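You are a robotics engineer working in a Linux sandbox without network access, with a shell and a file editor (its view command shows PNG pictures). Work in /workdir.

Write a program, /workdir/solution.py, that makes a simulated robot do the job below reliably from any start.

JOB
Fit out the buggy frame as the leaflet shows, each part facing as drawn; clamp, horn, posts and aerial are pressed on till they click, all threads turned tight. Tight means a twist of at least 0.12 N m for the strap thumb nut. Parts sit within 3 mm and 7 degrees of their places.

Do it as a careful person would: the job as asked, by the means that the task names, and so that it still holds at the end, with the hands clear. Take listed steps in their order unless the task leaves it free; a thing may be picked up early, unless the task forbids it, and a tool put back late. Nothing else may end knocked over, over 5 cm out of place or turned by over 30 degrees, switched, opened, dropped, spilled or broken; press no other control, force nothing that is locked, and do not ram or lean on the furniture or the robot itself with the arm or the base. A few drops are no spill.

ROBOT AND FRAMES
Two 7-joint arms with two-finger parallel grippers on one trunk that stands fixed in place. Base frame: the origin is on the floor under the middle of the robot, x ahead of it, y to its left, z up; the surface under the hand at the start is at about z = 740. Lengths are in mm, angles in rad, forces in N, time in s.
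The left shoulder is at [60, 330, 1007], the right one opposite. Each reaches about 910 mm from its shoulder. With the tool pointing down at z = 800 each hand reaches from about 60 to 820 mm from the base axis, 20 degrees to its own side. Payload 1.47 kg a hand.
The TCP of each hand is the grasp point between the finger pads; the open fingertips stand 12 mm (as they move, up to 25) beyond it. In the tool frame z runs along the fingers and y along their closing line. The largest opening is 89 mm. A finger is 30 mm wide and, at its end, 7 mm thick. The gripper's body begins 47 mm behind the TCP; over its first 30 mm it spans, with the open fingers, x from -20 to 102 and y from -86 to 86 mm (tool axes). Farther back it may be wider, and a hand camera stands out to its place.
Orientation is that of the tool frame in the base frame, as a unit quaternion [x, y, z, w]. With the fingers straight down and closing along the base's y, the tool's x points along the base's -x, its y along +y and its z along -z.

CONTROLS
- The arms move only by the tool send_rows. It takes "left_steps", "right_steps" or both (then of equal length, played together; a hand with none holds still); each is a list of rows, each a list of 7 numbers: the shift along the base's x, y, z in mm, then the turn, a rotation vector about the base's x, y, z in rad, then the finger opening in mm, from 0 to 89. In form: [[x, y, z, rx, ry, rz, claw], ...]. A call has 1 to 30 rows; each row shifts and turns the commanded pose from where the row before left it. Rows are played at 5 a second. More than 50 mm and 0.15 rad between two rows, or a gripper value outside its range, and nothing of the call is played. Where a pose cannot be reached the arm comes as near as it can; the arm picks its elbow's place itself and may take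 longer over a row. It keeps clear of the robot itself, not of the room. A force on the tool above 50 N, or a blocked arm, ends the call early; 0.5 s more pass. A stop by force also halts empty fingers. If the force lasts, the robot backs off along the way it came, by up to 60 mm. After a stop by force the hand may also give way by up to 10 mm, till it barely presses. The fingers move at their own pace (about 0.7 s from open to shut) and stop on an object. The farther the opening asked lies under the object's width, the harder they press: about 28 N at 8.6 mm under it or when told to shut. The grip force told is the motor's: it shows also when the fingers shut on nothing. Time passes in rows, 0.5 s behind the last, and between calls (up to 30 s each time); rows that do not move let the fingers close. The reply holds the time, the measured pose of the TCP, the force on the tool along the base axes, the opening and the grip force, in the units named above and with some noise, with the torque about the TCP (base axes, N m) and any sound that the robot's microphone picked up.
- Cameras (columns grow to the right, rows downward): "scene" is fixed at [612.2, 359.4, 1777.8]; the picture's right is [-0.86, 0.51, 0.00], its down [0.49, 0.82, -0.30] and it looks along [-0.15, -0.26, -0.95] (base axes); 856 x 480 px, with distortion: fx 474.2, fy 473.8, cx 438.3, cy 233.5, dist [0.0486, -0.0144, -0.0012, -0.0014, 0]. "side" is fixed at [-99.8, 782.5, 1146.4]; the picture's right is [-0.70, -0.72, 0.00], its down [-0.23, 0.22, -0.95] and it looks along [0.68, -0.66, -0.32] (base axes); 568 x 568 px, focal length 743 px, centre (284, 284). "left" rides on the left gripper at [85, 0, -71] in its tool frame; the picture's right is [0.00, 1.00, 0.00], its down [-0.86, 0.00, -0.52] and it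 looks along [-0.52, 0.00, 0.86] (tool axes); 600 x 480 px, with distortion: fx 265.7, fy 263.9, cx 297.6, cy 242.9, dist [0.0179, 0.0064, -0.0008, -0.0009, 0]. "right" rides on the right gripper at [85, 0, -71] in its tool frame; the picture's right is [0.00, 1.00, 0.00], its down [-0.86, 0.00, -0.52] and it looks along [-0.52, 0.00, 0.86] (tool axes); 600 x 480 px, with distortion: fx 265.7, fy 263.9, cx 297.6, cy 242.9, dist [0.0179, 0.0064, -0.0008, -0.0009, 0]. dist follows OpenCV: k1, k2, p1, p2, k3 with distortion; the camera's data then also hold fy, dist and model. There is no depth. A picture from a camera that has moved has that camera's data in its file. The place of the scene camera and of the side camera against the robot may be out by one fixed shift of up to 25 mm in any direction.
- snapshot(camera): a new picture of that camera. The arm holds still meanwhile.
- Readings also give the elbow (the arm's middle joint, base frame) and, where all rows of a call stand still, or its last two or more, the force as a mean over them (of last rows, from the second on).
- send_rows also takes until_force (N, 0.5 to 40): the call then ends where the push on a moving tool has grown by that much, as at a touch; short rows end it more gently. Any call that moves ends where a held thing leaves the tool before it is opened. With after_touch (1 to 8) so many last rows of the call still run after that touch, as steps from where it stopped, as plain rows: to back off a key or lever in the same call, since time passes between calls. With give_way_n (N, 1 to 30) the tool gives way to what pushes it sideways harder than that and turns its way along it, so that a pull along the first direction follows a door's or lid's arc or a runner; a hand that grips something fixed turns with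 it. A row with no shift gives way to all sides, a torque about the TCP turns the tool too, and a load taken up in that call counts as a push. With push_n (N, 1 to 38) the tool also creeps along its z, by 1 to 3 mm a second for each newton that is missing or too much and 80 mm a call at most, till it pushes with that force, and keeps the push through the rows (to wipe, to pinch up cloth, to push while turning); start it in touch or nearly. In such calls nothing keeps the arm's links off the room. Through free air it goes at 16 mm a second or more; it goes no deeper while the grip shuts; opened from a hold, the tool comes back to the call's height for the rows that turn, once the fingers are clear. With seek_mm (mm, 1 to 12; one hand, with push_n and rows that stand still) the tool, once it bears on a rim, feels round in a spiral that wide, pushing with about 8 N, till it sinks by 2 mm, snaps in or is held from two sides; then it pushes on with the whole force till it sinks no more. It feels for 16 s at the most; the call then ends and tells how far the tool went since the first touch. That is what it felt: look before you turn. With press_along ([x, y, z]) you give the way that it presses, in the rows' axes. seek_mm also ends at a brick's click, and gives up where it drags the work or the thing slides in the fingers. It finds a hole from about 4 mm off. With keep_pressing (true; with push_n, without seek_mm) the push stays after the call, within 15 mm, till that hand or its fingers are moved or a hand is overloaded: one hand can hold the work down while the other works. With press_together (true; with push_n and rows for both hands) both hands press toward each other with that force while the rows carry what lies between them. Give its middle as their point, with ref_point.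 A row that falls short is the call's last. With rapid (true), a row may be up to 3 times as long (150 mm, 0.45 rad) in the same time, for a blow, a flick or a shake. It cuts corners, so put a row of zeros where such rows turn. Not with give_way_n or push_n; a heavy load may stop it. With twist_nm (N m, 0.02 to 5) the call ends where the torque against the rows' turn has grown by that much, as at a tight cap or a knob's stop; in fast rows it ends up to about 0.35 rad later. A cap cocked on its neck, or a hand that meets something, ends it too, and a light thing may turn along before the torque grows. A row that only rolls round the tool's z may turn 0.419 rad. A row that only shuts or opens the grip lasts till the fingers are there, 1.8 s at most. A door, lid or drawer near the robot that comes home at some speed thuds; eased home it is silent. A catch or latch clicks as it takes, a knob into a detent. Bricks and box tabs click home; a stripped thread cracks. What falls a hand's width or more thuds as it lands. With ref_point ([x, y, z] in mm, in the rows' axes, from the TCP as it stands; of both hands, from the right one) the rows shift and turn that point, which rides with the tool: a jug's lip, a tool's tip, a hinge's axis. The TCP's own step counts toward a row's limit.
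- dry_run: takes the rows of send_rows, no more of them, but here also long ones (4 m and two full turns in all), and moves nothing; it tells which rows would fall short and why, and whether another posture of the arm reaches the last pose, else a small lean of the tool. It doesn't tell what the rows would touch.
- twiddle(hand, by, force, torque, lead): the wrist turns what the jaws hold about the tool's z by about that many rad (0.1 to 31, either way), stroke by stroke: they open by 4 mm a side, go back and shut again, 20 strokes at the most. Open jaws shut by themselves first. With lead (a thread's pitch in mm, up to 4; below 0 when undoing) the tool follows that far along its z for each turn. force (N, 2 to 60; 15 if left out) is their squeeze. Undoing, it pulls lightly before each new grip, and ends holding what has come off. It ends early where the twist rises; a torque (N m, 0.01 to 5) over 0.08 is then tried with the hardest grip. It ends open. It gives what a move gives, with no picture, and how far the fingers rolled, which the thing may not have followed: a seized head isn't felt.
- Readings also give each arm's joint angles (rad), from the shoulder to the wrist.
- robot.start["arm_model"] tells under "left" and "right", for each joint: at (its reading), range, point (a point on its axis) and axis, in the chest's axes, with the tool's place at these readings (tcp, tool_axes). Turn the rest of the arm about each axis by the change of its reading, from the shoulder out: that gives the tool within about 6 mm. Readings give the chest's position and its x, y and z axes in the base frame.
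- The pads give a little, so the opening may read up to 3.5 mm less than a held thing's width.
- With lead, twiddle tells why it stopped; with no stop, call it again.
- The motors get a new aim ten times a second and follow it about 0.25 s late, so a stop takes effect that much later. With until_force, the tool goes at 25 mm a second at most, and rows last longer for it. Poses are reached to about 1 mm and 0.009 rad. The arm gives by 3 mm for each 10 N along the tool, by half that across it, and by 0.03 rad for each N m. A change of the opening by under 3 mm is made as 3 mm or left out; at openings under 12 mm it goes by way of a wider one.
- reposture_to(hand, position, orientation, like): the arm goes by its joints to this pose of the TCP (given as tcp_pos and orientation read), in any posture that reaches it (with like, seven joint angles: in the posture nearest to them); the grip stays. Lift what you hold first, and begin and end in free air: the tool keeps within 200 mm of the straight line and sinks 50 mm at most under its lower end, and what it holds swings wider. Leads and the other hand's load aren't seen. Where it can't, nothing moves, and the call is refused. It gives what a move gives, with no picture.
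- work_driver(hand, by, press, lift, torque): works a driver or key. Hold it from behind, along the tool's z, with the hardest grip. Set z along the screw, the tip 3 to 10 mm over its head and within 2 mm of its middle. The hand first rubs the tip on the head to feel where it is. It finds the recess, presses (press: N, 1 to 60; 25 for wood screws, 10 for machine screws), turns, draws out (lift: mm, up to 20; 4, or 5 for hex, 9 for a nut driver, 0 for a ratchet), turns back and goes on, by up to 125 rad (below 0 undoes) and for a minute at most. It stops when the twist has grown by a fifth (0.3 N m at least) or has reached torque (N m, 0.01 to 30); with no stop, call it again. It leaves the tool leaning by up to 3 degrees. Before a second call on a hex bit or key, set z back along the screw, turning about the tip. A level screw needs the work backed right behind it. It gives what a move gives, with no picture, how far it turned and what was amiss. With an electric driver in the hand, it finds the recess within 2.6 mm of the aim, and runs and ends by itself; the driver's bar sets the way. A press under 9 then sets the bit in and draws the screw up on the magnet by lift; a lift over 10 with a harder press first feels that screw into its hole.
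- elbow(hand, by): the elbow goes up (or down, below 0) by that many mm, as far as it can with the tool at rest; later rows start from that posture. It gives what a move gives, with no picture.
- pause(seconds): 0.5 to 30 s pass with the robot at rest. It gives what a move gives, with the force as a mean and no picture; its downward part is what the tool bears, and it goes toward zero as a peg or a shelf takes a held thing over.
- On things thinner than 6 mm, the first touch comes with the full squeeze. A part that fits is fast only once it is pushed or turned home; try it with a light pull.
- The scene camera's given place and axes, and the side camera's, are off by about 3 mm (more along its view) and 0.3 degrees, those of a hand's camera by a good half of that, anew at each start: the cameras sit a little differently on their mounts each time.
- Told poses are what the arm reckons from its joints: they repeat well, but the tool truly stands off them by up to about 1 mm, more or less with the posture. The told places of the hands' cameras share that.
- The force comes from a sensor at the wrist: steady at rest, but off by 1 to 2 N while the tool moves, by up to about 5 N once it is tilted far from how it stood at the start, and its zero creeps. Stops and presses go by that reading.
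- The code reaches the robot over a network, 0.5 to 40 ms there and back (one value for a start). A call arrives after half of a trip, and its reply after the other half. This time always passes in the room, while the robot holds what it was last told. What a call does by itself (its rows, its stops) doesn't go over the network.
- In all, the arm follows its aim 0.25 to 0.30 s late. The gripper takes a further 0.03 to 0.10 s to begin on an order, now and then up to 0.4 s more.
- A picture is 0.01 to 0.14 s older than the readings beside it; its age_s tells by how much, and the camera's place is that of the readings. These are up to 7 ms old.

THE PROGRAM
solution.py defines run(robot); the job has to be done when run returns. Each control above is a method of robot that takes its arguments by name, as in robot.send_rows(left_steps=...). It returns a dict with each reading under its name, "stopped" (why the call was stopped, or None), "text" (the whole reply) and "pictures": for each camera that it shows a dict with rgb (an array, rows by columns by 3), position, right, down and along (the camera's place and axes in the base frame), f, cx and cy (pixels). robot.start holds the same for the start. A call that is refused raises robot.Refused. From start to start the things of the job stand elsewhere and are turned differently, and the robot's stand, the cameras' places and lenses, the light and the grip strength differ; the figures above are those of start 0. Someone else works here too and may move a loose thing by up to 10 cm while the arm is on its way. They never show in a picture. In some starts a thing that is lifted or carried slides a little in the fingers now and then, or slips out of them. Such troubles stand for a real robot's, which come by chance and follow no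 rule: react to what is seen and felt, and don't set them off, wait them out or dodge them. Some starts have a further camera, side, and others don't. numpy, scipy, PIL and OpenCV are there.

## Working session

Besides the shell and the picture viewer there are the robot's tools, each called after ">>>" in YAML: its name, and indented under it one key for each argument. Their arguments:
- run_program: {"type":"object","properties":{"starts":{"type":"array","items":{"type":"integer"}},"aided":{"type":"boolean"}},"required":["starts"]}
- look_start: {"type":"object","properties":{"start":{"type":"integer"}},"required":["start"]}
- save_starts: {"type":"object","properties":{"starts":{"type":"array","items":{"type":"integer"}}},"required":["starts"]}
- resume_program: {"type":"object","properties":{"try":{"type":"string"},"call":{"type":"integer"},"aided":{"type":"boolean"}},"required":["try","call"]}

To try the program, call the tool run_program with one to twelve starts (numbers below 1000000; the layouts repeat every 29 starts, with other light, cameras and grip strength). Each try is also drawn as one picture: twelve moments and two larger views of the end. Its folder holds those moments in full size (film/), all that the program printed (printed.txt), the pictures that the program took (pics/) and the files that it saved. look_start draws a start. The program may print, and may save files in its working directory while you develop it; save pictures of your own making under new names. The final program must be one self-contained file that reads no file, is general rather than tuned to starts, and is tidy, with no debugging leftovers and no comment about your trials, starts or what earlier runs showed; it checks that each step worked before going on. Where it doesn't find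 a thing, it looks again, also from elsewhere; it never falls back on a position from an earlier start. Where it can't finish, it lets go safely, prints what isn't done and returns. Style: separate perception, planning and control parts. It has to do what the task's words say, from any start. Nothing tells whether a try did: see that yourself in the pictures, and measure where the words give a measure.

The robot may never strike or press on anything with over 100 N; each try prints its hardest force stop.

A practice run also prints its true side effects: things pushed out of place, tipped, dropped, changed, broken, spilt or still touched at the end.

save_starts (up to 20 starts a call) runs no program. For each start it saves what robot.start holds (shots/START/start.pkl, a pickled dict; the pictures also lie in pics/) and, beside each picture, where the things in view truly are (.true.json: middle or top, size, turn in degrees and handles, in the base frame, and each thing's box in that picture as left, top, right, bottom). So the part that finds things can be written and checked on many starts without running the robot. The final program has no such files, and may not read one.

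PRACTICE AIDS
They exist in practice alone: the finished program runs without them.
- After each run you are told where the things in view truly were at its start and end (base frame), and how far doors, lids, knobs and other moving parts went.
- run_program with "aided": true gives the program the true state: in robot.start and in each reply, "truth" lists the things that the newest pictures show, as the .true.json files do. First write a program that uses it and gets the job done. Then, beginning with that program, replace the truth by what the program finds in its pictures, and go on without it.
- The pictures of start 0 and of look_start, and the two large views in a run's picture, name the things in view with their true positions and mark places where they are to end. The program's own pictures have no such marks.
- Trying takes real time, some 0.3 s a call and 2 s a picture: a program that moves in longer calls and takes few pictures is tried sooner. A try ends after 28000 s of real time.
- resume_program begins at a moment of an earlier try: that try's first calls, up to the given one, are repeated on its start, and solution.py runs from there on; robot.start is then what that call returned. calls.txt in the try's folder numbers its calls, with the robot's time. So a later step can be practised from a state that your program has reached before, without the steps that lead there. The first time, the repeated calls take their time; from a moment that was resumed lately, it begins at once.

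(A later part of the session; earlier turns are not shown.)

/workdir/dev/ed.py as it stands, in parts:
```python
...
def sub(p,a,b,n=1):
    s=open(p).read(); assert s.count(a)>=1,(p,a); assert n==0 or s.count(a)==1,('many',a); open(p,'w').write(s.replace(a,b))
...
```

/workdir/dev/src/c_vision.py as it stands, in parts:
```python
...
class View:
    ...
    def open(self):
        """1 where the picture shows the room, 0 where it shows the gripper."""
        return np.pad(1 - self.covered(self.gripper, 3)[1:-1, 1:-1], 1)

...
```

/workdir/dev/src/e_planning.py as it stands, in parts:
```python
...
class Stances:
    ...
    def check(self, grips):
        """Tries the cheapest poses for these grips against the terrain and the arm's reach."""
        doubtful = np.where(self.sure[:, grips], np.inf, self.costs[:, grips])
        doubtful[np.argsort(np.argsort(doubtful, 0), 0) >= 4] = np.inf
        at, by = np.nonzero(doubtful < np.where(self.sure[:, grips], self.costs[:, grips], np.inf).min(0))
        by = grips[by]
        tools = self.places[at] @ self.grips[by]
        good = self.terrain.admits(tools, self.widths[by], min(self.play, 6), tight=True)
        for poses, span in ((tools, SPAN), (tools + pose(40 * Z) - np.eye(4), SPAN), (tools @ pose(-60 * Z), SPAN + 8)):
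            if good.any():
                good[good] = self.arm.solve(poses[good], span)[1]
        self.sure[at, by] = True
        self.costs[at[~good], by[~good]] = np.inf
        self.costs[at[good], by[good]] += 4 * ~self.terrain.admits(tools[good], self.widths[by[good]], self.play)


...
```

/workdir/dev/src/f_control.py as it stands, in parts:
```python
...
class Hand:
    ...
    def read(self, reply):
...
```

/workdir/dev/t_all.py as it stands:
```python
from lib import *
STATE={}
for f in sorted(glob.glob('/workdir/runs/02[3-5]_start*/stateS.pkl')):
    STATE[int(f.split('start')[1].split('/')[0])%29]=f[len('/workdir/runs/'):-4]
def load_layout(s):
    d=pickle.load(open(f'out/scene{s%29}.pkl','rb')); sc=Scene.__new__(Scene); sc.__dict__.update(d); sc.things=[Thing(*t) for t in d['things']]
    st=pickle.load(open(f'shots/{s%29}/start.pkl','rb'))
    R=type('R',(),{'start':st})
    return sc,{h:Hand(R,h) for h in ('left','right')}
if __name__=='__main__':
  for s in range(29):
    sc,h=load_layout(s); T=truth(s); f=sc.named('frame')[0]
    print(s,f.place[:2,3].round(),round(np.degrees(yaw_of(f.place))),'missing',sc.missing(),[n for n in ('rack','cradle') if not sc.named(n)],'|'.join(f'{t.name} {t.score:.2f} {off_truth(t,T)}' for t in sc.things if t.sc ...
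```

```bash
cd /workdir; cat dev/t_plan.py; cat dev/build.sh; cat dev/ed.py
```

```text
from t_all import *
def desc(l):
    t=lambda p:int(round(np.degrees(np.arccos(np.clip(-(p@l.grip)[2,2],-1,1)))))
    return f"{l.side[0]}{l.width:.0f}:{t(l.source)}/{t(l.target)}({l.cost:.0f})"+"*"*(not l.square)
if __name__=='__main__':
  for s in [int(a) for a in sys.argv[2:]]:
    sc,arms=load_layout(s); out=[]; T0=time.time()
    for step in STEPS:
        th=[t for t in sc.named(step.name) if not t.seated]
        if not th:
            out.append(step.name+' MISSING'); sc.things.append(Thing(step.name,sc.seat(step),1,True)); continue
        th=min(th,key=lambda t:np.linalg.norm(t.middle-sc.seat(step)[:3,3])); txt=step.name+' '; t0=time.time()
        for k in range(4):
            l=Planner(arms,sc,th,step).plan() or Planner(arms,sc,th,step,grips="skew").plan() or Planner(arms,sc,th,step,grips="cramped").plan()
            if not l: txt+='NONE'; break
            txt+=desc(l)
            if l.last: break
            th.place=l.target
            down=-th.place[2,:3]; d=max(th.kind.rests,key=lambda r:unit(r)@down)
            th.place=th.kind.resting(d,*th.middle[:2],740,0); th.place=turned(th.place,Z*yaw_of(l.target@inverse(th.place)),th.middle)
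        th.place=sc.seat(step); th.seated=True
        dt=time.time()-t0
        if os.environ.get("V"): print(txt,round(dt,1),flush=True)
        if k or dt>4 or not l or l.cost>7: out.append(txt+(f' {dt:.0f}s' if dt>4 else ''))
    print(s,round(time.time()-T0),' | '.join(out),flush=True)
# build.sh            -> final program (lines marked "# DEV" are left out)
# build.sh dev [RESUME [ONLY]] -> with the hook
cd /workdir
if [ -z "$1" ]; then cat dev/src/*.py | grep -v '# DEV$' > solution.py
else cat dev/src/*.py > solution.py
  R=None; [ -n "$2" ] && [ "$2" != "-" ] && R="'/workdir/runs/$2.pkl'"
  printf '\n\nRESUME=%s\nONLY=%s\n' "$R" "${3:-None}" >> solution.py; cat dev/hook.py >> solution.py; [ -n "$EXTRA" ] && cat dev/$EXTRA >> solution.py
fi
python3 -c "import ast;ast.parse(open('/workdir/solution.py').read())"; wc -l solution.py
M='dev/src/b_models.py'; S='dev/src/d_search.py'; P='dev/src/e_planning.py'; C='dev/src/f_control.py'; V='dev/src/c_vision.py'; G='dev/src/a_geometry.py'
def sub(p,a,b,n=1):
    s=open(p).read(); assert s.count(a)>=1,(p,a); assert n==0 or s.count(a)==1,('many',a); open(p,'w').write(s.replace(a,b))
def span(p,a,b,new):
    s=open(p).read(); assert s.count(a)==1,(s.count(a),a); i=s.index(a); j=s.index(b,i+1); open(p,'w').write(s[:i]+new+s[j:])
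```

```bash
cd /workdir; cat dev/src/f_control.py
```

```text
# ======================================================================================
# Control
# ======================================================================================

TABLE = 740.0
TIGHT = 0.18  # N m, the twist that the thumb nuts are turned to
PITCH = 1.0   # mm, of their thread
PRESS = 40    # N, the most that a clicking part is pushed with
SETTLE = 8    # N, a push that a part does not yet slide in the fingers under
# Where a part is tried round its seat if it does not go in at once.
SPOTS = [1.1 * np.array([i + j / 2, 0.9 * j, 0]) for i in range(-3, 4) for j in range(-3, 4)]


class Mishap(Exception):
    """A move or a check went wrong; the step can be tried anew."""


class Hand:
    """One arm with its gripper and camera."""

    def __init__(self, robot, side):
        self.robot, self.side = robot, side
        self.out = 1 if side == "left" else -1
        self.arm, self.camera = Arm(robot.start, side), Camera()
        self.thing = self.hold = self.width = None  # what it holds, its pose in the tool's axes, its width
        self.square = False                         # whether that grip is good for seating the thing
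        self.parked = self.clicked = False
        self.claw = 89.0
        self.read(robot.start)

    def read(self, reply):
        self.reply = reply
        orientation = Rotation.from_quat(reply[self.side + "_orientation"])
        self.tool = pose(reply[self.side + "_tcp_pos"], orientation.as_matrix())
        self.angles = np.array(reply[self.side + "_joint angles"])
        self.opening = reply[self.side + "_opening"]
        self.load = reply[self.side + "_contact_force"][2]
        self.clicked |= any(sound in str(reply.get("heard")) for sound in ("snap", "click"))
        if self.thing:
            self.thing.place = self.tool @ self.hold

    def order(self, control, **arguments):
        """Uses one of the robot's controls; tells why it stopped early, if it did."""
        try:
            self.read(getattr(self.robot, control)(**arguments))
        except self.robot.Refused as refusal:
            raise Mishap(f"the robot refused: {refusal}") from refusal
        return self.reply["stopped"]

    @property
    def bereft(self):
        """Whether the thing that it should hold has left the fingers."""
        return self.thing is not None and self.opening < self.width - min(6, self.width / 2)

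    def play(self, tools, claw=None, **options):
        """Goes through poses of the tool, one for each row; tells why it stopped early, if it did."""
        self.claw = self.claw if claw is None else float(np.clip(claw, 0, 89))
        self.parked = False
        rows = [[*(b[:3, 3] - a[:3, 3]), *rotvec_of(b[:3, :3] @ a[:3, :3].T), self.claw]
                for a, b in zip([self.tool] + tools, tools)]
        for first in range(0, len(rows), 30):
            stopped = self.order("send_rows", **{self.side + "_steps": rows[first:first + 30]}, **options)
            if self.bereft:
                raise Mishap(f"the {self.thing.name} slipped out of the fingers")
            if stopped:
                return stopped
        return None

    def follow(self, tools, claw=None):
        """Goes through poses in free air and comes to rest at the last one."""
        stopped = self.play(tools + tools[-1:], claw)
        if stopped:
            raise Mishap(f"the {self.side} hand was {stopped}")
        if np.linalg.norm(self.tool[:3, 3] - tools[-1][:3, 3]) > 6 or angle_between(self.tool, tools[-1]) > 0.06:
            raise Mishap(f"the {self.side} hand fell short")

    def go(self, goal, claw=None, step=30):
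        self.follow(between(self.tool, goal, step=step) or [goal], claw)

    def feel(self, goal, force, step):
        """Goes to a pose till it touches; tells whether it did."""
        return bool(self.play(between(self.tool, goal, step=step) or [goal], until_force=force))

    def hover(self, goal):
        """Goes to a pose close by, and corrects what the joints' friction leaves."""
        for _ in range(3):
            self.go(goal)
            if np.linalg.norm(self.tool[:2, 3] - goal[:2, 3]) < 0.35:
                break

    def press(self, force, depth):
        """Presses down from a touch till just after a click, with that force at most and no deeper than depth.

        The arm gives outward under such a load, so the aim leans inward, and any drift is steered out.
        """
        start = aim = self.tool[:3, 3]
        unloaded, down = self.load, 0.17 * unit((self.arm.shoulder - start) * (1, 1, 0)) - Z
        for _ in range(16):
            last = self.clicked
            step = (3 if self.load < unloaded + 30 else 1.5) * down + (start - self.tool[:3, 3]) * (0.7, 0.7, 0)
            aim = aim + step
            if self.play([shifted(self.tool, step)] * 2):
                return
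            note(f"({self.load:.0f}N {self.tool[2, 3] - start[2]:.1f}{' click' * self.clicked})", end=" ")  # DEV
            if last or self.load > unloaded + force or self.tool[2, 3] < start[2] - depth:
                break
        note("press", (self.tool[:3, 3] - start).round(1), self.reply[self.side + "_contact_force"], self.clicked)  # DEV
        self.play([shifted(self.tool, share * (self.tool[:3, 3] - aim)) for share in (0.4, 0.8, 1, 1)])

    def start_thread(self):
        """Gives the held nut its first turn under a light push; tells by a light pull whether it has taken."""
        pushing, axis = shifted(self.tool, -2.5 * Z), self.thing.middle
        turns = [turned(pushing, -angle * Z, axis) for angle in np.linspace(0, 2.5, 20)]
        self.play(turns + [shifted(turns[-1], 2.1 * Z)] * 2)
        resting, unloaded = self.tool, self.load
        self.play([shifted(resting, 3 * Z)] * 3)
        taken = self.load < unloaded - 2
        note("pull", taken, round(self.load - unloaded, 1), (self.tool[:3, 3] - resting[:3, 3]).round(1), (resting[:3, 3] - pushing[:3, 3] - 2.5 * Z).round(1))  # DEV
        if taken:
            self.play([shifted(self.tool, -3 * Z)] * 2)
        return taken

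    def grip(self, claw):
        self.play([self.tool] * 2, claw)

    def look(self):
        picture = self.robot.snapshot(camera=self.side)["pictures"][self.side]
        return View(picture, self.camera, self.tool, self.opening)

    def mend_posture(self):
        """Keeps the elbow up, and rolls an empty arm back if its upper arm has rolled over."""
        if abs(self.angles[2]) > 1.4 and not self.thing:
            place = self.tool[:3, 3]
            self.play(between(self.tool, shifted(self.tool, max(900 - place[2], 0) * Z)))
            high = tool_pose((np.clip(place[0], 380, 500), self.out * max(self.out * place[1], 80), 1020),
                             lean_and_yaw(self.tool)[1])
            self.play(between(self.tool, high))
            with contextlib.suppress(Mishap):
                self.order("reposture_to", hand=self.side, position=list(high[:3, 3]),
                           orientation=list(Rotation.from_matrix(high[:3, :3]).as_quat()),
                           like=list(self.arm.solve(high[None])[0][0]))
            note("repostured", self.angles.round(2), brief(self.reply))  # DEV
        if 0.5 < abs(self.angles[2]) < np.pi - 0.5:
            self.order("elbow", hand=self.side, by=150)


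class Lookout:
    """Takes the hands about, and keeps the scene up to date with their cameras."""

    # Where the left hand looks from at first: place, yaw and lean. The right one mirrors it.
    SURVEY = [((340, 130, 980), 0, 0), ((340, 390, 980), 0.6, 0), ((540, 300, 1000), 1.57, 0),
              ((540, 50, 1000), 1.57, 0), ((590, 130, 1040), 3.14, 0.42), ((590, 400, 1040), 3.14, 0.42)]

    def __init__(self, robot):
        self.robot = robot
        self.hands = {side: Hand(robot, side) for side in ("left", "right")}
        self.scene = None

    @property
    def holder(self):
        return next((hand for hand in self.hands.values() if hand.thing), None)

    def travel(self, hand, goal, claw=None):
        for other in self.hands.values():
            if other is not hand:
                self.park(other)
        self.move(hand, goal, claw)

    def move(self, hand, goal, claw=None):
        hand.mend_posture()
        if self.scene is None:
            winding = hand.arm.winding(hand.tool, hand.angles, goal, hand.arm.solve(goal[None])[0][0])
            tools = between(hand.tool, goal, winding)
        else:
            load = few_points(hand.thing.kind.shape, hand.hold, 150) if hand.thing else None
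            opening = hand.opening if claw is None else max(claw, hand.opening)
            tools = way(hand.arm, hand.tool, hand.angles, goal, opening, load, Terrain(self.scene, hand.thing))
        try:
            hand.follow(tools or [goal], claw)
        except Mishap:
            if not hand.bereft:
                hand.arm.barred.append(goal)
            raise

    def park(self, hand):
        if not hand.parked:
            yaw = hand.out * np.clip(hand.out * lean_and_yaw(hand.tool)[1], 0.5, 3.0)
            self.move(hand, tool_pose((330, 490 * hand.out, 1000), yaw))
            hand.parked = True

    def survey(self):
        """Looks the table over with both hands, and finds the things on it."""
        views = []
        for hand in self.hands.values():
            own = []
            for (x, y, z), yaw, lean in self.SURVEY:
                self.travel(hand, tool_pose((x, y * hand.out, z), yaw * hand.out, -lean * Y), 89)
                own.append(hand.look())
            hand.camera.calibrate(own)
            views += own
        self.scene = Scene(views, TABLE)
        self.scene.take_stock(views)
        if not self.scene.named("frame"):
            raise Mishap("the frame is not found")

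    def look_at(self, point, distance, earlier=()):
        """A view of a point, if a hand can get one; a hand that holds something keeps the turn."""
        hands = [self.holder] if self.holder else self.hands.values()
        for farther in (0, 60):
            hand, tool = vantage(hands, Terrain(self.scene, hands[0].thing if self.holder else None), point,
                                 distance + farther, [view.eye for view in earlier])
            if hand:
                self.travel(hand, tool, None if hand.thing else 89)
                return [hand.look()]
        return []

    def look_twice(self, point):
        """Two close views of a point, from different sides."""
        views = self.look_at(point, 170)
        return views + self.look_at(point, 170, views)

    def hunt(self, name):
        """Looks for a thing round where it went missing, and then all round the frame."""
        scene = self.scene
        middle = np.r_[scene.named("frame")[0].middle[:2], scene.level]
        lost = [np.r_[place[:2], scene.level] for place in scene.lost.get(name, [])]
        points = [middle + (x, y, 0) for x in (-220, -30, 160) for y in (-350, -120, 110, 340)]
        points.sort(key=lambda point: np.linalg.norm(point - (lost or [middle])[-1]))
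        region = ROUGH.grown(scene.top, 24) * ROUGH.around(middle, 540) * (scene.unknown < scene.level + 60)
        region *= np.abs(ROUGH.centres[..., 1] - middle[1]) < 470
        for place in lost:
            if sum(np.linalg.norm(place - other) < 15 for other in lost) > 2:
                region *= 1 - ROUGH.around(place, 25)
        views, doubtful = [], []
        for point, least in [(point, 0.35) for point in 3 * lost[-1:]] + [(point, 0.5) for point in points]:
            views = views[-2:] + self.look_at(point, 250, views[-2:])
            if not views:
                continue
            scene.review(views[-1], point)
            for thing in scene.find([name], views[-1:], region * ROUGH.around(point, 220), least, usual=False):
                note("hunted", name, thing.middle.round(), round(thing.score, 2))  # DEV
                close = self.look_twice(thing.middle)
                if close and scene.refit(thing, close):
                    note("studied", round(thing.score, 2), true_places(self, thing))  # DEV
                    if thing.score > 0.52:
                        return
                    doubtful += [thing] * (least < 0.5)
                scene.things.remove(thing)
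                region *= 1 - ROUGH.around(thing.middle, 12)
        if not doubtful:
            raise Mishap(f"the {name} is not found")
        scene.things.append(max(doubtful, key=lambda thing: thing.score))

    def study(self, thing):
        """Fits a thing that may lean to two close views."""
        views = self.look_twice(thing.middle)
        before = thing.place  # DEV
        if views and not self.scene.refit(thing, views):
            self.lose(thing, views)
        note_fit("studied", Fit(thing.place, thing.score), before, thing.middle); note(true_places(self, thing))  # DEV

    def lose(self, thing, views):
        """Gives up a thing's place, and looks for it in the views round there."""
        self.scene.forget(thing)
        self.scene.find([thing.name], views, ROUGH.around(thing.middle, 130), 0.6)
        raise Mishap(f"the {thing.name} is not where it was")

    def check_frame(self, view, near, play):
        """Brings the frame's pose up to date from a close view; tells whether that shows it."""
        frame = self.scene.named("frame")[0]
        fit = fit_pose(frame.kind.shape, frame.place, [view], play * np.array([1, 1, 0.2, 0.001, 0.001, 0.006]),
                       [view.gripper + self.scene.bodies(frame)], pivot=carry(inverse(frame.place), near),
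                       reach=int(3 + 4 * play))
        note_fit("frame", fit, frame.place, near)  # DEV
        if fit.share > 0.3:
            self.scene.move_frame(fit.place)
        return fit.share > 0.3

    def find_frame(self):
        """Looks for the frame from high above."""
        frame = self.scene.named("frame")[0]
        found = search("frame", frame.kind.rests, self.look_at(frame.middle, 300), ROUGH.around(frame.middle, 170),
                       np.full(ROUGH.size, self.scene.level), [], 4)
        if found and found[0].score > 0.3:
            note_fit("found frame", Fit(found[0].place, found[0].score), frame.place, frame.middle)  # DEV
            self.scene.move_frame(found[0].place)

    def check_hold(self, hand, view):
        """Measures how the held thing lies in the fingers, in which it may have slid down or tipped."""
        thing, pads = hand.thing, (fingertip(hand.opening) - 6) * Z
        fit = fit_held(thing, view, carry(hand.tool, pads), self.scene.bodies(thing))
        note_fit("held", Fit(inverse(hand.tool) @ fit.place, fit.share, fit.count), hand.hold, pads)  # DEV
        hold = inverse(hand.tool) @ fit.place
        tipped = angle_between(hold, hand.hold) > 0.2
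        slid = np.linalg.norm(carry(hold @ inverse(hand.hold), pads) - pads) > 2.8
        if fit.share > 0.3:
            hand.hold, thing.place = hold, fit.place
        note(true_places(self, thing))  # DEV
        if tipped or fit.share < 0.12:
< truncated lines 302-334 >
...  self.scene.review(view, thing.middle, thing)
            if not self.scene.refit(thing, [view]):
                self.lose(thing, [view])
            note_fit("lying", Fit(thing.place, thing.score), before, thing.middle); note(true_places(self, thing))  # DEV
            leg.source = thing.place @ inverse(before) @ leg.source
            if (np.linalg.norm(thing.place[:3, 3] - before[:3, 3]) < 12 and angle_between(thing.place, before) < 0.2
                    and Terrain(self.scene, thing).room(leg.source @ leg.grip, leg.width)):
                return leg
            leg = self.plan(thing, step)
        raise Mishap(f"no grip on the {thing.name} holds good")

    def grasp(self, thing, leg):
        """Goes down to a thing and grips it; gives the hand."""
        hand, goal = self.hands[leg.side], leg.source @ leg.grip
        note(f"== {thing.name}: {leg.side} w{leg.width:.1f} last {leg.last} square {leg.square} cost {leg.cost:.1f} t={hand.reply['clock']}", [round(np.degrees(np.arccos(np.clip(-(p @ leg.grip)[2, 2], -1, 1)))) for p in (leg.source, leg.target)], end=" ")  # DEV
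        wide = leg.width + Terrain(self.scene, thing).room(goal, leg.width)
        hand.go(goal @ pose(-45 * Z), wide)
        touched = hand.feel(goal, 4, 4)
        if np.linalg.norm(hand.tool[:3, 3] - goal[:3, 3]) < 3:
            if touched:
                hand.go(shifted(hand.tool, 0.8 * Z))
            hand.grip(0)
            note("grip", hand.opening, touched)  # DEV
            least = leg.width - min(4, leg.width / 2) if leg.square else 2
            if least < hand.opening < leg.width + 2.5:
                off = carry(inverse(hand.tool), goal[:3, 3]) * (1, 0, 1)
                hand.thing, hand.hold = thing, pose(off) @ inverse(leg.grip)
                hand.width, hand.square = leg.width if leg.square else hand.opening + 1, leg.square
                if not leg.square:  # the fingers have drawn it to their middle
                    hand.hold[1, 3] -= carry(hand.hold, thing.kind.shape.middle)[1]
                return hand
            hand.grip(wide)
        note("missed by", (hand.tool[:3, 3] - goal[:3, 3]).round(1))  # DEV
        self.shunned.append(goal)
        self.scene.forget(thing)
        hand.go(hand.tool @ pose(-60 * Z))
        raise Mishap(f"the fingers missed the {thing.name}")

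    def pick(self, thing, leg):
        """Grips a thing, lifts it and measures how it is held."""
        hand = self.grasp(thing, leg)
        hand.follow(between(hand.tool, shifted(hand.tool, 16 * Z), step=6) + [shifted(hand.tool, 45 * Z)])
        self.check_hold(hand, hand.look())

    def let_go(self, hand):
        """Opens a little till the thing is at rest, then as far as there is room, and backs off."""
        room = Terrain(self.scene, hand.thing).room(hand.tool, hand.width)
        hand.thing = None
        hand.play([hand.tool] * 6, hand.width + 3)
        if room > RELEASE:
            hand.grip(hand.width + room)
        hand.play([hand.tool @ pose(-back * Z) for back in (5, 15, 35, 60, 60)])

    def put(self, hand, target):
        """Sets the held thing down on the table."""
        self.travel(hand, shifted(target, 30 * Z) @ inverse(hand.hold))
        view = hand.look()
        self.scene.review(view, hand.thing.middle, hand.thing)
        self.check_hold(hand, view)
        goal = target @ inverse(hand.hold)
        hand.go(shifted(goal, 8 * Z))
        touched = hand.feel(shifted(goal, -2 * Z), 3, 1)
        note("put", touched, (hand.tool[:3, 3] - goal[:3, 3]).round(1))  # DEV
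        self.let_go(hand)

    def put_aside(self, hand, target):
        """Sets the held thing down on the table, and looks how it came to rest."""
        thing = hand.thing
        self.put(hand, target)
        self.scene.forget(thing)
        views = self.look_twice(thing.middle)
        for found in self.scene.find([thing.name], views, ROUGH.around(thing.middle, 50), 0.55, usual=False):
            self.scene.refit(found, views)
            self.scene.lost[thing.name].pop()
            note("rests", round(found.score, 2), found.place[2, :3].round(2), true_places(self, found))  # DEV


class Job(Handler):
    """Fits the parts one after the other."""

    def aim(self, hand, step, variant, play):
        """Measures the frame and the held thing in one view; gives the tool's pose that seats the thing."""
        view = hand.look()
        if not self.check_frame(view, self.scene.seat(step)[:3, 3], play) and play > 1:
            self.find_frame()
            raise Mishap("the frame is not where it was")
        self.check_hold(hand, view)
        return self.scene.seat(step) @ variant @ inverse(hand.hold)

    def align(self, hand, step, variant):
        """Brings the held thing right over its seat; gives the tool's pose that seats it."""
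        self.travel(hand, shifted(self.scene.seat(step) @ variant, (step.entry + 25) * Z) @ inverse(hand.hold))
        goal = self.aim(hand, step, variant, 3)
        for _ in range(3):
            hand.go(shifted(goal, (step.entry + 4) * Z))
            goal = self.aim(hand, step, variant, 0.5)
            if np.linalg.norm(hand.tool[:2, 3] - goal[:2, 3]) < 0.8 and angle_between(hand.tool, goal) < 0.02:
                break
        return goal

    @staticmethod
    def probe(hand, step, goal):
        """Lowers the held thing at its seat, and then round it, till it sinks in; tells whether it did."""
        sunk = {None: 3, "click": 0.65 * step.entry, "thread": step.entry - 0.7}[step.fastening]
        spots = np.array(SPOTS) @ turn(Z * lean_and_yaw(goal)[1]).T
        least, best = np.inf, np.zeros(3)
        for _ in range(13):
            number = np.argmin(np.linalg.norm(spots - best, axis=1) + 0.5 * np.linalg.norm(spots, axis=1))
            spot, spots = spots[number], np.delete(spots, number, 0)
            hand.hover(shifted(goal, spot + (step.entry + 3) * Z))
            note("over", (hand.tool[:2, 3] - goal[:2, 3]).round(1), end=" ")  # DEV
            hand.feel(shifted(goal, spot - 8 * Z), 3.5, 1.5)
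            if sunk < hand.tool[2, 3] - goal[2, 3] < step.entry - 0.5:  # it is partly in, and may only rub
                note("rubs", round(hand.tool[2, 3] - goal[2, 3], 1), end=" ")  # DEV
                hand.feel(shifted(hand.tool, -8 * Z), 4, 1.5)
            height = hand.tool[2, 3] - goal[2, 3]
            note("down", (hand.tool[:3, 3] - goal[:3, 3]).round(1))  # DEV
            if height < sunk or hand.clicked:
                return True
            if height < least - 0.6:
                least, best = height, spot
            hand.go(shifted(hand.tool, (step.entry + 3 - height) * Z), step=6)
        return False

    def lower(self, hand, step, variant):
        """Lowers the held thing into its seat; gives the tool's pose that would have it home."""
        for _ in range(2):
            if step.fastening == "thread":  # the wrist needs room for the nut's first turn
                wrist = hand.arm.solve((self.scene.seat(step) @ variant @ inverse(hand.hold))[None])[0][0, 6]
                variant = variant @ flat_pose(0, 0, 0, max(wrist - 0.2, 0))
            goal = self.align(hand, step, variant)
            if self.probe(hand, step, goal) and (step.fastening != "thread" or hand.start_thread()):
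                return goal
            hand.go(shifted(hand.tool, 15 * Z), step=6)
        hand.square = False
        self.shunned.append(goal)
        raise Mishap(f"the {step.name} does not go into its seat")

    def tighten(self, hand, step):
        """Turns the nut in the fingers down its stud till it is tight."""
        nut, rolled = hand.thing, 0.0
        hand.thing = None
        for _ in range(4):
            stopped = hand.order("twiddle", hand=hand.side, by=31, force=15, torque=TIGHT, lead=PITCH)
            note("twiddled", (hand.tool[:3, 3] - self.scene.seat(step)[:3, 3]).round(1), brief(hand.reply))  # DEV
            rolled += hand.reply["fingers rolled"]
            hand.claw = hand.width + 8
            if stopped:
                break
            self.check_frame(hand.look(), nut.middle, 2)
            nut.place = self.scene.seat(step)
            hand.feel(tool_pose(nut.place[:3, 3] + (fingertip(hand.width) + 2.2) * Z,
                                lean_and_yaw(hand.tool)[1]), 4, 1.5)
        hand.thing = nut
        self.let_go(hand)
        return bool(stopped) and "torque" in stopped

    def press_crown(self, hand, step):
        """Presses a part home with the tips of the shut fingers."""
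        tool = over_crown(hand.arm, carry(self.scene.seat(step), step.crown))
        self.travel(hand, shifted(tool, 35 * Z), 0)
        hand.hover(shifted(tool, (step.entry + 3) * Z))
        hand.feel(shifted(tool, -3 * Z), 3, 1.5)
        note("on crown", (hand.tool[:3, 3] - tool[:3, 3]).round(1))  # DEV
        hand.press(PRESS, 6)
        hand.play([shifted(hand.tool, rise * Z) for rise in (10, 25, 40)])
        hand.grip(60)

    def confirm(self, views, thing, step, height=0.0):
        """Measures a thing that was let go on its seat, so high over it; tells whether it sits right.

        A part that is yet to be pressed home may lean.
        """
        self.check_frame(views[0], thing.middle, 3)
        seat = shifted(self.scene.seat(step), height * Z)
        for least in (0.5, 0.0):
            thing.place = seat
            seen = self.scene.refit(thing, views)
            off, lean, twist = thing.misfit(seat)
            note_fit("seated", Fit(thing.place, thing.score * seen), seat, thing.middle); note(true_places(self, thing))  # DEV
            if seen and thing.score > least and off < 2.2 and twist < 0.075 and lean < (0.2 if step.crown else 0.08):
                return True
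            if least:
                views = views + self.look_at(thing.middle, 170, views)
        if not seen:
            self.lose(thing, views)
        return False

    def seat(self, hand, target, step):
        """Sets the held thing into its seat and makes it fast."""
        thing, hand.clicked = hand.thing, False
        goal = self.lower(hand, step, inverse(self.scene.seat(step)) @ target)
        if step.fastening == "thread":
            done = self.tighten(hand, step)
        elif step.fastening == "click":
            hand.press(*((SETTLE, step.entry) if step.crown else (PRESS, 9)))
            height = np.clip(hand.tool[2, 3] - goal[2, 3], 1, 3)
            self.let_go(hand)
            if step.crown and not hand.clicked and self.confirm([hand.look()], thing, step, height):
                self.press_crown(hand, step)
            done = hand.clicked
        else:
            self.let_go(hand)
            done = self.confirm([hand.look()], thing, step)
        thing.seated = done
        if step.fastening:
            if done:
                thing.place = self.scene.seat(step)
            self.check_frame(hand.look(), thing.middle, 3)
            note(true_places(self, thing))  # DEV
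        if not done:
            raise Mishap(f"the {thing.name} is not home")

    def straighten(self, thing, step):
        """Sets a part upright that leans in its slot."""
        hand = self.grasp(thing, self.approach(thing, step))
        goal = thing.nearest(self.scene.seat(step)) @ inverse(hand.hold)
        hand.play(between(hand.tool, shifted(goal, 1.5 * Z), step=1.5), until_force=6)
        hand.feel(shifted(goal, -2 * Z), 3, 1)
        self.let_go(hand)

    def advance(self, step):
        """Takes a step's part one leg on its way."""
        if self.holder:
            leg = self.plan(self.holder.thing, step)
        else:
            if all(thing.seated for thing in self.scene.named(step.name)):
                self.hunt(step.name)
            thing = min((thing for thing in self.scene.named(step.name) if not thing.seated),
                        key=lambda thing: np.linalg.norm(thing.middle - self.scene.seat(step)[:3, 3]))
            leg = self.approach(thing, step)
            self.pick(thing, leg)
        if leg.last:
            self.seat(self.holder, leg.target, step)
        else:
            self.put_aside(self.holder, leg.target)

    def fitted(self, step):
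        """The thing that is in a step's seat, if there is one."""
        return next((thing for thing in self.scene.named(step.name)
                     if thing.seated and thing.misfit(self.scene.seat(step))[0] < 10), None)

    def recover(self, step, mishap):
        """Tells of a mishap, and gives up a thing that has left the fingers with it."""
        print(f"{step.name}: {mishap}")
        if hand := self.holder:
            hand.order("pause", seconds=0.5)
            if hand.bereft:
                self.scene.forget(hand.thing)
                hand.thing = None

    def fit(self, step):
        """Takes a step's part to its seat, anew after each mishap."""
        self.shunned = []
        for hand in self.hands.values():
            hand.arm.barred = []
        for _ in range(18):
            try:
                self.advance(step)
            except Mishap as mishap:
                self.recover(step, mishap)
            if self.fitted(step):
                return
        raise Mishap(f"the {step.name} could not be fitted")

    def recheck(self, step):
        """Sees to it that a part which stands loosely in its slot has stayed upright."""
        for _ in range(4):
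            thing = self.fitted(step)
            try:
                views = self.look_at(thing.middle, 170)
                if not views or self.confirm(views, thing, step):
                    return
                self.straighten(thing, step)
                thing.place = self.scene.seat(step)
            except Mishap as mishap:
                thing.seated = False
                self.recover(step, mishap)
                self.fit(step)
        raise Mishap(f"the {step.name} does not stay upright")

    def withdraw(self):
        """Puts down what is still held, and takes both hands clear."""
        for _ in range(3):
            try:
                if hand := self.holder:
                    leg = Planner(self.hands, self.scene, hand.thing, grips="skew").plan()
                    if leg and not hand.bereft:
                        self.put(hand, leg.target)
                    hand.thing = None
                for hand in self.hands.values():
                    self.park(hand)
                return
            except Mishap as mishap:
                print(f"withdrawing: {mishap}")


def run(robot):
    job = Job(robot)
    tasks = [(job.fit, step) for step in STEPS] + [(job.recheck, step) for step in STEPS if step.name in STAYS]
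    try:
        job.survey()
        while tasks:
            task, step = tasks[0]
            task(step)
            tasks.pop(0)
    except Mishap as mishap:
        print(f"Giving up: {mishap}.")
    job.withdraw()
    undone = dict.fromkeys(step.name for _, step in tasks)
    print(f"Not done: {', '.join(undone)}." if undone else "All parts are fitted.")
```

```bash
cd /workdir; export OMP_NUM_THREADS=1 OPENBLAS_NUM_THREADS=1; cat > /tmp/h.py <<'E'
import faulthandler,sys,runpy
faulthandler.dump_traceback_later(25,repeat=True)
sys.argv=['t_plan.py','x','15']; sys.path.insert(0,'dev')
runpy.run_path('dev/t_plan.py',run_name='__main__')
E
V=1 timeout 60 python3 /tmp/h.py 2>&1 | grep -v runpy | head -50
```

```text
servo r20:0/0(-0) 0.5
receiver l30:10/10(4) 0.4
controller l32:0/0(1) 0.2
motor l36:0/0(1) 0.2
pack r46:0/0(2) 0.3
Timeout (0:00:25)!
Thread 0x00007fbe33d0a780 (most recent call first):
  File "/workdir/dev/src/e_planning.py", line 309 in leg
  File "/workdir/dev/src/e_planning.py", line 349 in relay
  File "/workdir/dev/src/e_planning.py", line 382 in plan
  File "dev/t_plan.py", line 14 in <module>
  File "/tmp/h.py", line 4 in <module>
Timeout (0:00:25)!
Thread 0x00007fbe33d0a780 (most recent call first):
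  File "/workdir/dev/src/e_planning.py", line 189 in <genexpr>
  <invalid frame>
```

```bash
cd /workdir; export OMP_NUM_THREADS=1 OPENBLAS_NUM_THREADS=1; python3 - <<'E'
exec(open('dev/ed.py').read())
sub(P,"""        at, by = np.nonzero(doubtful < np.where(self.sure[:, grips], self.costs[:, grips], np.inf).min(0))
""","""        known = np.where(self.sure[:, grips], self.costs[:, grips], np.inf).min(0)
        at, by = np.nonzero(np.isfinite(doubtful) & (doubtful <= known))
""")
E
V=1 timeout 120 python3 dev/t_plan.py x 15; sed -n 298,338p dev/src/f_control.py
```

```text
servo r20:0/0(-0) 0.5
receiver l30:10/10(4) 0.4
controller l32:0/0(1) 0.2
motor l36:0/0(1) 0.2
pack r46:0/0(2) 0.3
horn r33:15/15(16)*l32:0/67(11)r14:0/0(2) 7.7
clamp r60:20/70(7)l60:0/0(-0) 0.6
buffer l41:0/0(1) 0.2
strap r7:0/0(1) 0.2
brace r7:0/0(1) 0.2
nut r22:0/0(2) 0.3
nut l22:0/0(2) 0.2
tall stay r5:10/10(2) 0.1
short stay r5:0/0(-0) 0.2
post r7:0/0(-0) 0.3
post r7:0/0(-0) 0.2
aerial r3:20/20(4) 0.4
15 12 horn r33:15/15(16)*l32:0/67(11)r14:0/0(2) 8s | clamp r60:20/70(7)l60:0/0(-0)
        if fit.share > 0.3:
            hand.hold, thing.place = hold, fit.place
        note(true_places(self, thing))  # DEV
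        if tipped or fit.share < 0.12:
            hand.square = False
        if tipped or (slid and fit.share > 0.3):
            raise Mishap(f"the {thing.name} moved in the fingers")


class Handler(Lookout):
    """Picks things up and puts them down."""

    def __init__(self, robot):
        super().__init__(robot)
        self.shunned = []  # poses of the tool that went wrong with the present part

    def plan(self, thing, step):
        """The next leg for a thing, lying or held."""
        for grips in ("square", "skew", "cramped")[bool(self.holder and not self.holder.square):]:
            if leg := Planner(self.hands, self.scene, thing, step, self.shunned, grips).plan():
                return leg
        if not self.holder:
            self.scene.forget(thing)
        raise Mishap(f"there is no way to take the {thing.name} to its seat")

    def approach(self, thing, step):
        """Brings a hand over the thing and measures where that lies; gives the leg to go with it."""
        if self.scene.unsettled(thing):
            self.study(thing)
        leg = self.plan(thing, step)
        for _ in range(4):
            hand, before = self.hands[leg.side], thing.place
            over, terrain = leg.source @ leg.grip @ pose(-60 * Z), Terrain(self.scene, thing)
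            claws = np.minimum(leg.width + np.array([34, 24, PLAY, 6]), 89)
            self.travel(hand, over, next((c for c in claws if terrain.gaps(over[None], c) > 4), claws[-1]))
            view = hand.look()
            self.scene.review(view, thing.middle, thing)
            if not self.scene.refit(thing, [view]):
                self.lose(thing, [view])
            note_fit("lying", Fit(thing.place, thing.score), before, thing.middle); note(true_places(self, thing))  # DEV
            leg.source = thing.place @ inverse(before) @ leg.source
```

```bash
cd /workdir; cat dev/hook.py; cat dev/lg.sh; cat dev/t_all.py | head -40
```

```text
# ---- dev hook (not part of the final program)
import pickle as _pk, traceback as _tb, time as _time, builtins as _b
np.set_printoptions(suppress=True,linewidth=200)
_looks=[]; _job=[]; _log=open('log.txt','w'); _calls=[0]
def note(*a,end='\n'): _b.print(*a,end=end,file=_log,flush=True)
def print(*a,**k): note('\n!!',*a,f'(call {_calls[0]})'); _b.print(*[str(x)[:110] for x in a],**k)
def note_fit(name,fit,before,near):
    change=fit.place@inverse(before)
    note(f"{name} {fit.share:.2f}/{fit.count}",*(carry(change,near)-near).round(1),"|",*np.degrees(rotvec_of(change[:3,:3])).round(1),end="; ")
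def brief(r): return ' / '.join(l for l in r['text'].split('\n') if not l.startswith(('left_','right_','chest','clock','truth','left joints','right joints')))[:500]
_TRUE={'servo':'steering servo','receiver':'receiver','controller':'speed controller','motor':'buggy motor','pack':'drive pack','horn':'servo horn','clamp':'motor clamp','buffer':'front buffer','strap':'pack strap','brace':'buffer brace','nut':'strap thumb nut','tall stay':'tall blue damper stay','short stay':'short red damper stay','post':'body post'}
_truth=[[]]
def true_places(job,thing):
    T=[t for t in _truth[0] if t['name']==_TRUE.get(thing.name)]
    if not T: return ''
    t=min(T,key=lambda t:np.linalg.norm(thing.middle-t['centre']))
    c=carry(thing.place,thing.kind.shape.corners); tilt=np.degrees(np.arccos(np.clip(thing.place[2,2],-1,1)))
    return f"TRUE {(t['centre']-thing.middle).round(1)} tilt {t.get('tilt')}/{tilt:.0f} yaw {t['yaw']}/{np.degrees(yaw_of(thing.place)):.0f}"
class _Counting:
    def __init__(s,robot,start): s._r=robot; s.start=start; s.Refused=robot.Refused
    def __getattr__(s,name):
        f=getattr(s._r,name)
        def g(**k):
            _calls[0]+=1
            r=f(**k)
            if r.get('truth'): _truth[0]=r['truth']
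            if r.get('heard') and r['heard']!='snap': note(f'[call {_calls[0]} heard {r["heard"]}]')
            if r.get('stopped') and not any(w in r['stopped'] for w in ('as much as was asked','it sank and bears','torque asked')): note(f'[call {_calls[0]} {name} stopped: {r["stopped"]}]')
            return r
        return g
def _state(hand):
    sc=_job[0].scene
    return dict(things=[(t.name,t.place.copy(),t.score,t.seated) for t in sc.things] if sc else [],
                held=sc.things.index(hand.thing) if hand.thing else None,hold=None if hand.hold is None else hand.hold.copy())
_look=Hand.look
def _hlook(self):
    cam=copy.copy(self.camera)
    v=_look(self)
    _looks.append(dict(side=self.side,mount=cam.mount,table=cam.table,window=cam.window,opening=self.opening,tool=self.tool,angles=self.angles,before=_state(self),truth=_truth[0]))
    note(f'#{len(_looks)-1}',end=' ')
    return v
Hand.look=_hlook
_play=Hand.play
def _hplay(self,*a,**k):
    if _looks and 'after' not in _looks[-1]: _looks[-1]['after']=_state(_job[0].hands[_looks[-1]['side']])
    return _play(self,*a,**k)
Hand.play=_hplay
def _scene_dict(sc): return dict({k:v for k,v in sc.__dict__.items() if k!='things'},leaflets=[(a.lows[0,1],a.highs[0,1],p) for a,p in sc.leaflets]) if sc else None
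def _plain(r): return {k:v for k,v in r.items() if k!='pictures'}
_init=Job.__init__
_saved=_pk.load(open(RESUME,'rb')) if RESUME else None
def _jinit(self,robot):
    _init(self,_Counting(robot,_saved['start'] if _saved else robot.start)); _job.append(self)
Job.__init__=_jinit
def _checkpoint(job,label):
    hands={s:dict(cam=h.camera.__dict__,reply=_plain(h.reply),parked=h.parked,claw=h.claw) for s,h in job.hands.items()}
    _pk.dump(dict(start=_plain(job.robot.start),calls=_calls[0],scene=_scene_dict(job.scene),hands=hands,done=_done,
                  things=[(t.name,t.place,t.score,t.seated) for t in job.scene.things]),open(f'state{label}.pkl','wb'))
    note(f'<<state{label} call {_calls[0]} clock {max(h.reply["clock"] for h in job.hands.values())} real {_time.time()-_t0:.0f} cpu {_time.process_time():.0f}>>')
_done=[]; _t0=_time.time()
_survey=Job.survey
def _hsurvey(self):
    if not _saved:
        _survey(self); note('missing',self.scene.missing()); return _checkpoint(self,'S')
    _calls[0]=_saved['calls']; _done.extend(_saved['done'])
    self.scene=Scene.__new__(Scene); self.scene.__dict__.update(_saved['scene']); self.scene.leaflets=[(leaflet_shape(a,b),p) for a,b,p in self.scene.leaflets]; self.scene.things=[Thing(*t) for t in _saved['things']]
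    for t in self.scene.things: t.place=pose(t.place[:3,3],Rotation.from_matrix(t.place[:3,:3]).as_matrix())
    for s,h in self.hands.items():
        d=_saved['hands'][s]; h.camera.__dict__.update(d['cam']); h.read(d['reply']); h.parked,h.claw=d['parked'],d['claw']
Job.survey=_hsurvey
_fit=Job.fit
def _hfit(self,step):
    i=[k for k,s in enumerate(STEPS) if s is step][0]
    if i in _done or (ONLY is not None and i not in ONLY): return
    _fit(self,step); _done.append(i); _checkpoint(self,i)
Job.fit=_hfit
_run=run
def run(robot):
    try: _run(robot)
    except Exception: note(_tb.format_exc()); _b.print(_tb.format_exc()[-300:])
    finally:
        if _looks and 'after' not in _looks[-1]: _looks[-1]['after']=_state(_job[0].hands[_looks[-1]['side']])
        _pk.dump((_looks,_scene_dict(_job[0].scene),_plain(_job[0].robot.start)),open('looks.pkl','wb'))
# lg.sh RUN from to : the log between two steps, short
f=$(ls -d /workdir/runs/*start$1 | tail -1)/log.txt
awk -v a="<<state$2 " -v b="<<state$3 " 'index($0,a){p=1} p{print} index($0,b){exit}' $f | grep -v '^ease\|^$' | sed -E 's/ \/ stopped in row.*as was asked.*//; s/slid [^;]*; //; s/ \| [^;]*;/;/g; s/\/0 / /' | cut -c1-${W:-200}
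from lib import *
STATE={}
for f in sorted(glob.glob('/workdir/runs/02[3-5]_start*/stateS.pkl')):
    STATE[int(f.split('start')[1].split('/')[0])%29]=f[len('/workdir/runs/'):-4]
def load_layout(s):
    d=pickle.load(open(f'out/scene{s%29}.pkl','rb')); sc=Scene.__new__(Scene); sc.__dict__.update(d); sc.things=[Thing(*t) for t in d['things']]
    st=pickle.load(open(f'shots/{s%29}/start.pkl','rb'))
    R=type('R',(),{'start':st})
    return sc,{h:Hand(R,h) for h in ('left','right')}
if __name__=='__main__':
  for s in range(29):
    sc,h=load_layout(s); T=truth(s); f=sc.named('frame')[0]
    print(s,f.place[:2,3].round(),round(np.degrees(yaw_of(f.place))),'missing',sc.missing(),[n for n in ('rack','cradle') if not sc.named(n)],'|'.join(f'{t.name} {t.score:.2f} {off_truth(t,T)}' for t in sc.things if t.score<0.55 or (t.name in TRUE and float(off_truth(t,T))>5)))
```

```bash
cd /workdir; grep -h "twiddled" runs/030_start12[679]/log.txt | cut -c1-520 | head -8; grep -h "pull " runs/030*/log.txt | cut -c1-100 | head -20; sed -n 1,250p dev/src/b_models.py | grep -n "class Step" -A48
```

```text
twiddled [-1.7 -0.2 29.8] fingers rolled: 19.373 / strokes: 7
#120 frame 0.59/269 -0.8 0.8 -0.0 | 0.0 -0.0 -0.4; twiddled [-1.2  0.1 25.2] fingers rolled: 14.835 / strokes: 7 / stopped: the twist at the wrist rose to the torque asked for
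twiddled [-1.7 -0.8 26.2] fingers rolled: 19.373 / strokes: 7
#126 frame 0.62/372 -1.1 0.2 -0.3 | -0.1 -0.0 0.3; twiddled [-0.5 -1.1 25.3] fingers rolled: 15.987 / strokes: 8 / stopped: the twist at the wrist rose to the torque asked for
twiddled [-0.9 -0.2 27.4] fingers rolled: 16.406 / strokes: 6
#149 frame 0.41/257 -0.9 0.3 0.4 | 0.1 -0.1 -0.4; twiddled [-0.8 -0.6 24.5] fingers rolled: 18.675 / strokes: 7
#150 frame 0.36/264 -0.6 1.9 -0.2 | 0.0 -0.0 -0.2; twiddled [-0.4 -0.3 27. ] fingers rolled: 0.349 / strokes: 2 / stopped: the twist at the wrist rose to the torque asked for
twiddled [-0.4 -1.1 27.6] fingers rolled: 17.104 / strokes: 6
pull True -6.0 [-1.3 -0.9 -0.1] [-1.  -0.6 -0.3]
pull True -4.8 [-1.3 -1.   1.3] [-1.  -2.3 -2. ]
pull True -7.2 [-1.1 -0.4  0.2] [-1.7 -0.6 -0.5]
pull True -7.2 [-0.5 -0.2  0. ] [ 0.4 -2.  -0.6]
pull True -3.4 [0.  0.8 2. ] [ 0.7 -2.3 -0.1]
pull True -8.2 [0.4 0.2 0.1] [ 1.3  0.9 -0.3]
pull True -8.2 [0.7 0.6 0.5] [-1.1 -0.8 -0.4]
pull True -7.7 [0.  1.7 0.4] [-0.6  0.9 -0.3]
pull True -6.4 [-0.9 -0.5  1. ] [-2.8 -1.  -0.7]
pull True -7.3 [-1.  -0.4 -0.2] [-0.6 -0.4 -0.4]
pull True -6.5 [-1.  -1.1 -0.1] [-3.3 -1.4 -0.2]
pull True -6.5 [-1.2 -0.2 -0.1] [-2.9 -2.6 -0.6]
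pull True -7.1 [-0.6  0.1  0. ] [-1.5 -0.8 -0.5]
pull True -5.8 [-1.2 -0.5 -0.1] [-2.5 -2.5 -0.3]
pull True -4.2 [-1.6 -1.2  2.5] [ 2.5  3.2 -2.5]
pull True -6.2 [0. 0. 0.] [ 0.   0.6 -0.6]
180:class Step:
181-    """A part's seat in the frame's axes, how far it slides in, and how it is made fast.
182-
183-    A part with a crown is pressed on that point by the shut fingers, any other one on its shoulder.
184-    """
185-    name: str
186-    seat: np.ndarray
187-    entry: float
188-    fastening: str = None
189-    crown: tuple = None
190-
191-
192-STEPS = [
193-    Step("servo", pose((73, 36, 3.9)), 6.2),
194-    Step("receiver", pose((30, 36, 3.9)), 6.2),
195-    Step("controller", pose((-12, 36, 3.9)), 6.2),
196-    Step("motor", pose((-66, 38, 21.7), np.array([Z, -Y, X]).T), 8.0),
197-    Step("pack", pose((0, -38, 3.9)), 7.3),
198-    Step("horn", pose((83, 36, 41.6)), 5.6, "click", (0, 0, 13)),
199-    Step("clamp", pose((-66, 38, 3.9)), 6.5, "click", (0, 0, 45.7)),
200-    Step("buffer", pose((186, 0, 3.9)), 31.2),
201-    Step("strap", pose((0, -38, 27.3)), 12.0),
202-    Step("brace", pose((186, 0, 21.8)), 13.3),
203-    Step("nut", pose((78, -38, 32.7)), 7.0, "thread"),
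204-    Step("nut", pose((-78, -38, 32.7)), 7.0, "thread"),
205-    Step("tall stay", pose((-128.5, 0, 29.9)), 8.2),
206-    Step("short stay", pose((128.5, 0, 29.9)), 8.2),
207-    Step("post", pose((186, 28, 26.7)), 8.4, "click"),
208-    Step("post", pose((186, -28, 26.7)), 8.4, "click"),
209-    Step("aerial", pose((58, 63, 11.6)), 6.6, "click"),
210-]
211-
212-
213-def finger_outline(half_width, tip, cut):
214-    return [(-half_width, -38), (half_width, -38), (half_width, tip - cut), (half_width - cut, tip),
215-            (cut - half_width, tip), (-half_width, tip - cut)]
216-
217-
218-# A finger has its origin at the tip of its pad's face; a knuckle swings about the x axis.
219-FINGER = Shape([slab("finger", finger_outline(14.4, -1.8, 1.7), -0.1, 1.9, axis=1),
220-                slab("finger", finger_outline(15.9, -0.7, 2.4), 1.9, 6.7, axis=1),
221-                box("finger", -7.9, 7.9, 6.7, 13.6, -45, -9.1)], 1.5)
222-LINK = Shape([slab("finger", [(4, -39), (15, -39), (44, -70), (40, -80), (20, -66), (4, -50)], -8, 8, axis=0,
223-                   sharp=False)], 4.0)
224-KNUCKLE = Shape([box("finger", -15, 15, 0, 62, -7, 7, sharp=False)], 4.0)
225-PALM = Shape([Solid("white", *[np.array([(x, 50, z), (x, -50, z), (-x, -50, z), (-x, 50, z)], float)
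226-                               for x, z in ((24, -48), (38, -100))], sharp=False)], 4.0)
227-CASING = Shape([box("white", -40, 40, -48, 48, -185, -100, sharp=False),
228-                box("black", -56, -30, -17, 17, -121, -83, sharp=False),
```

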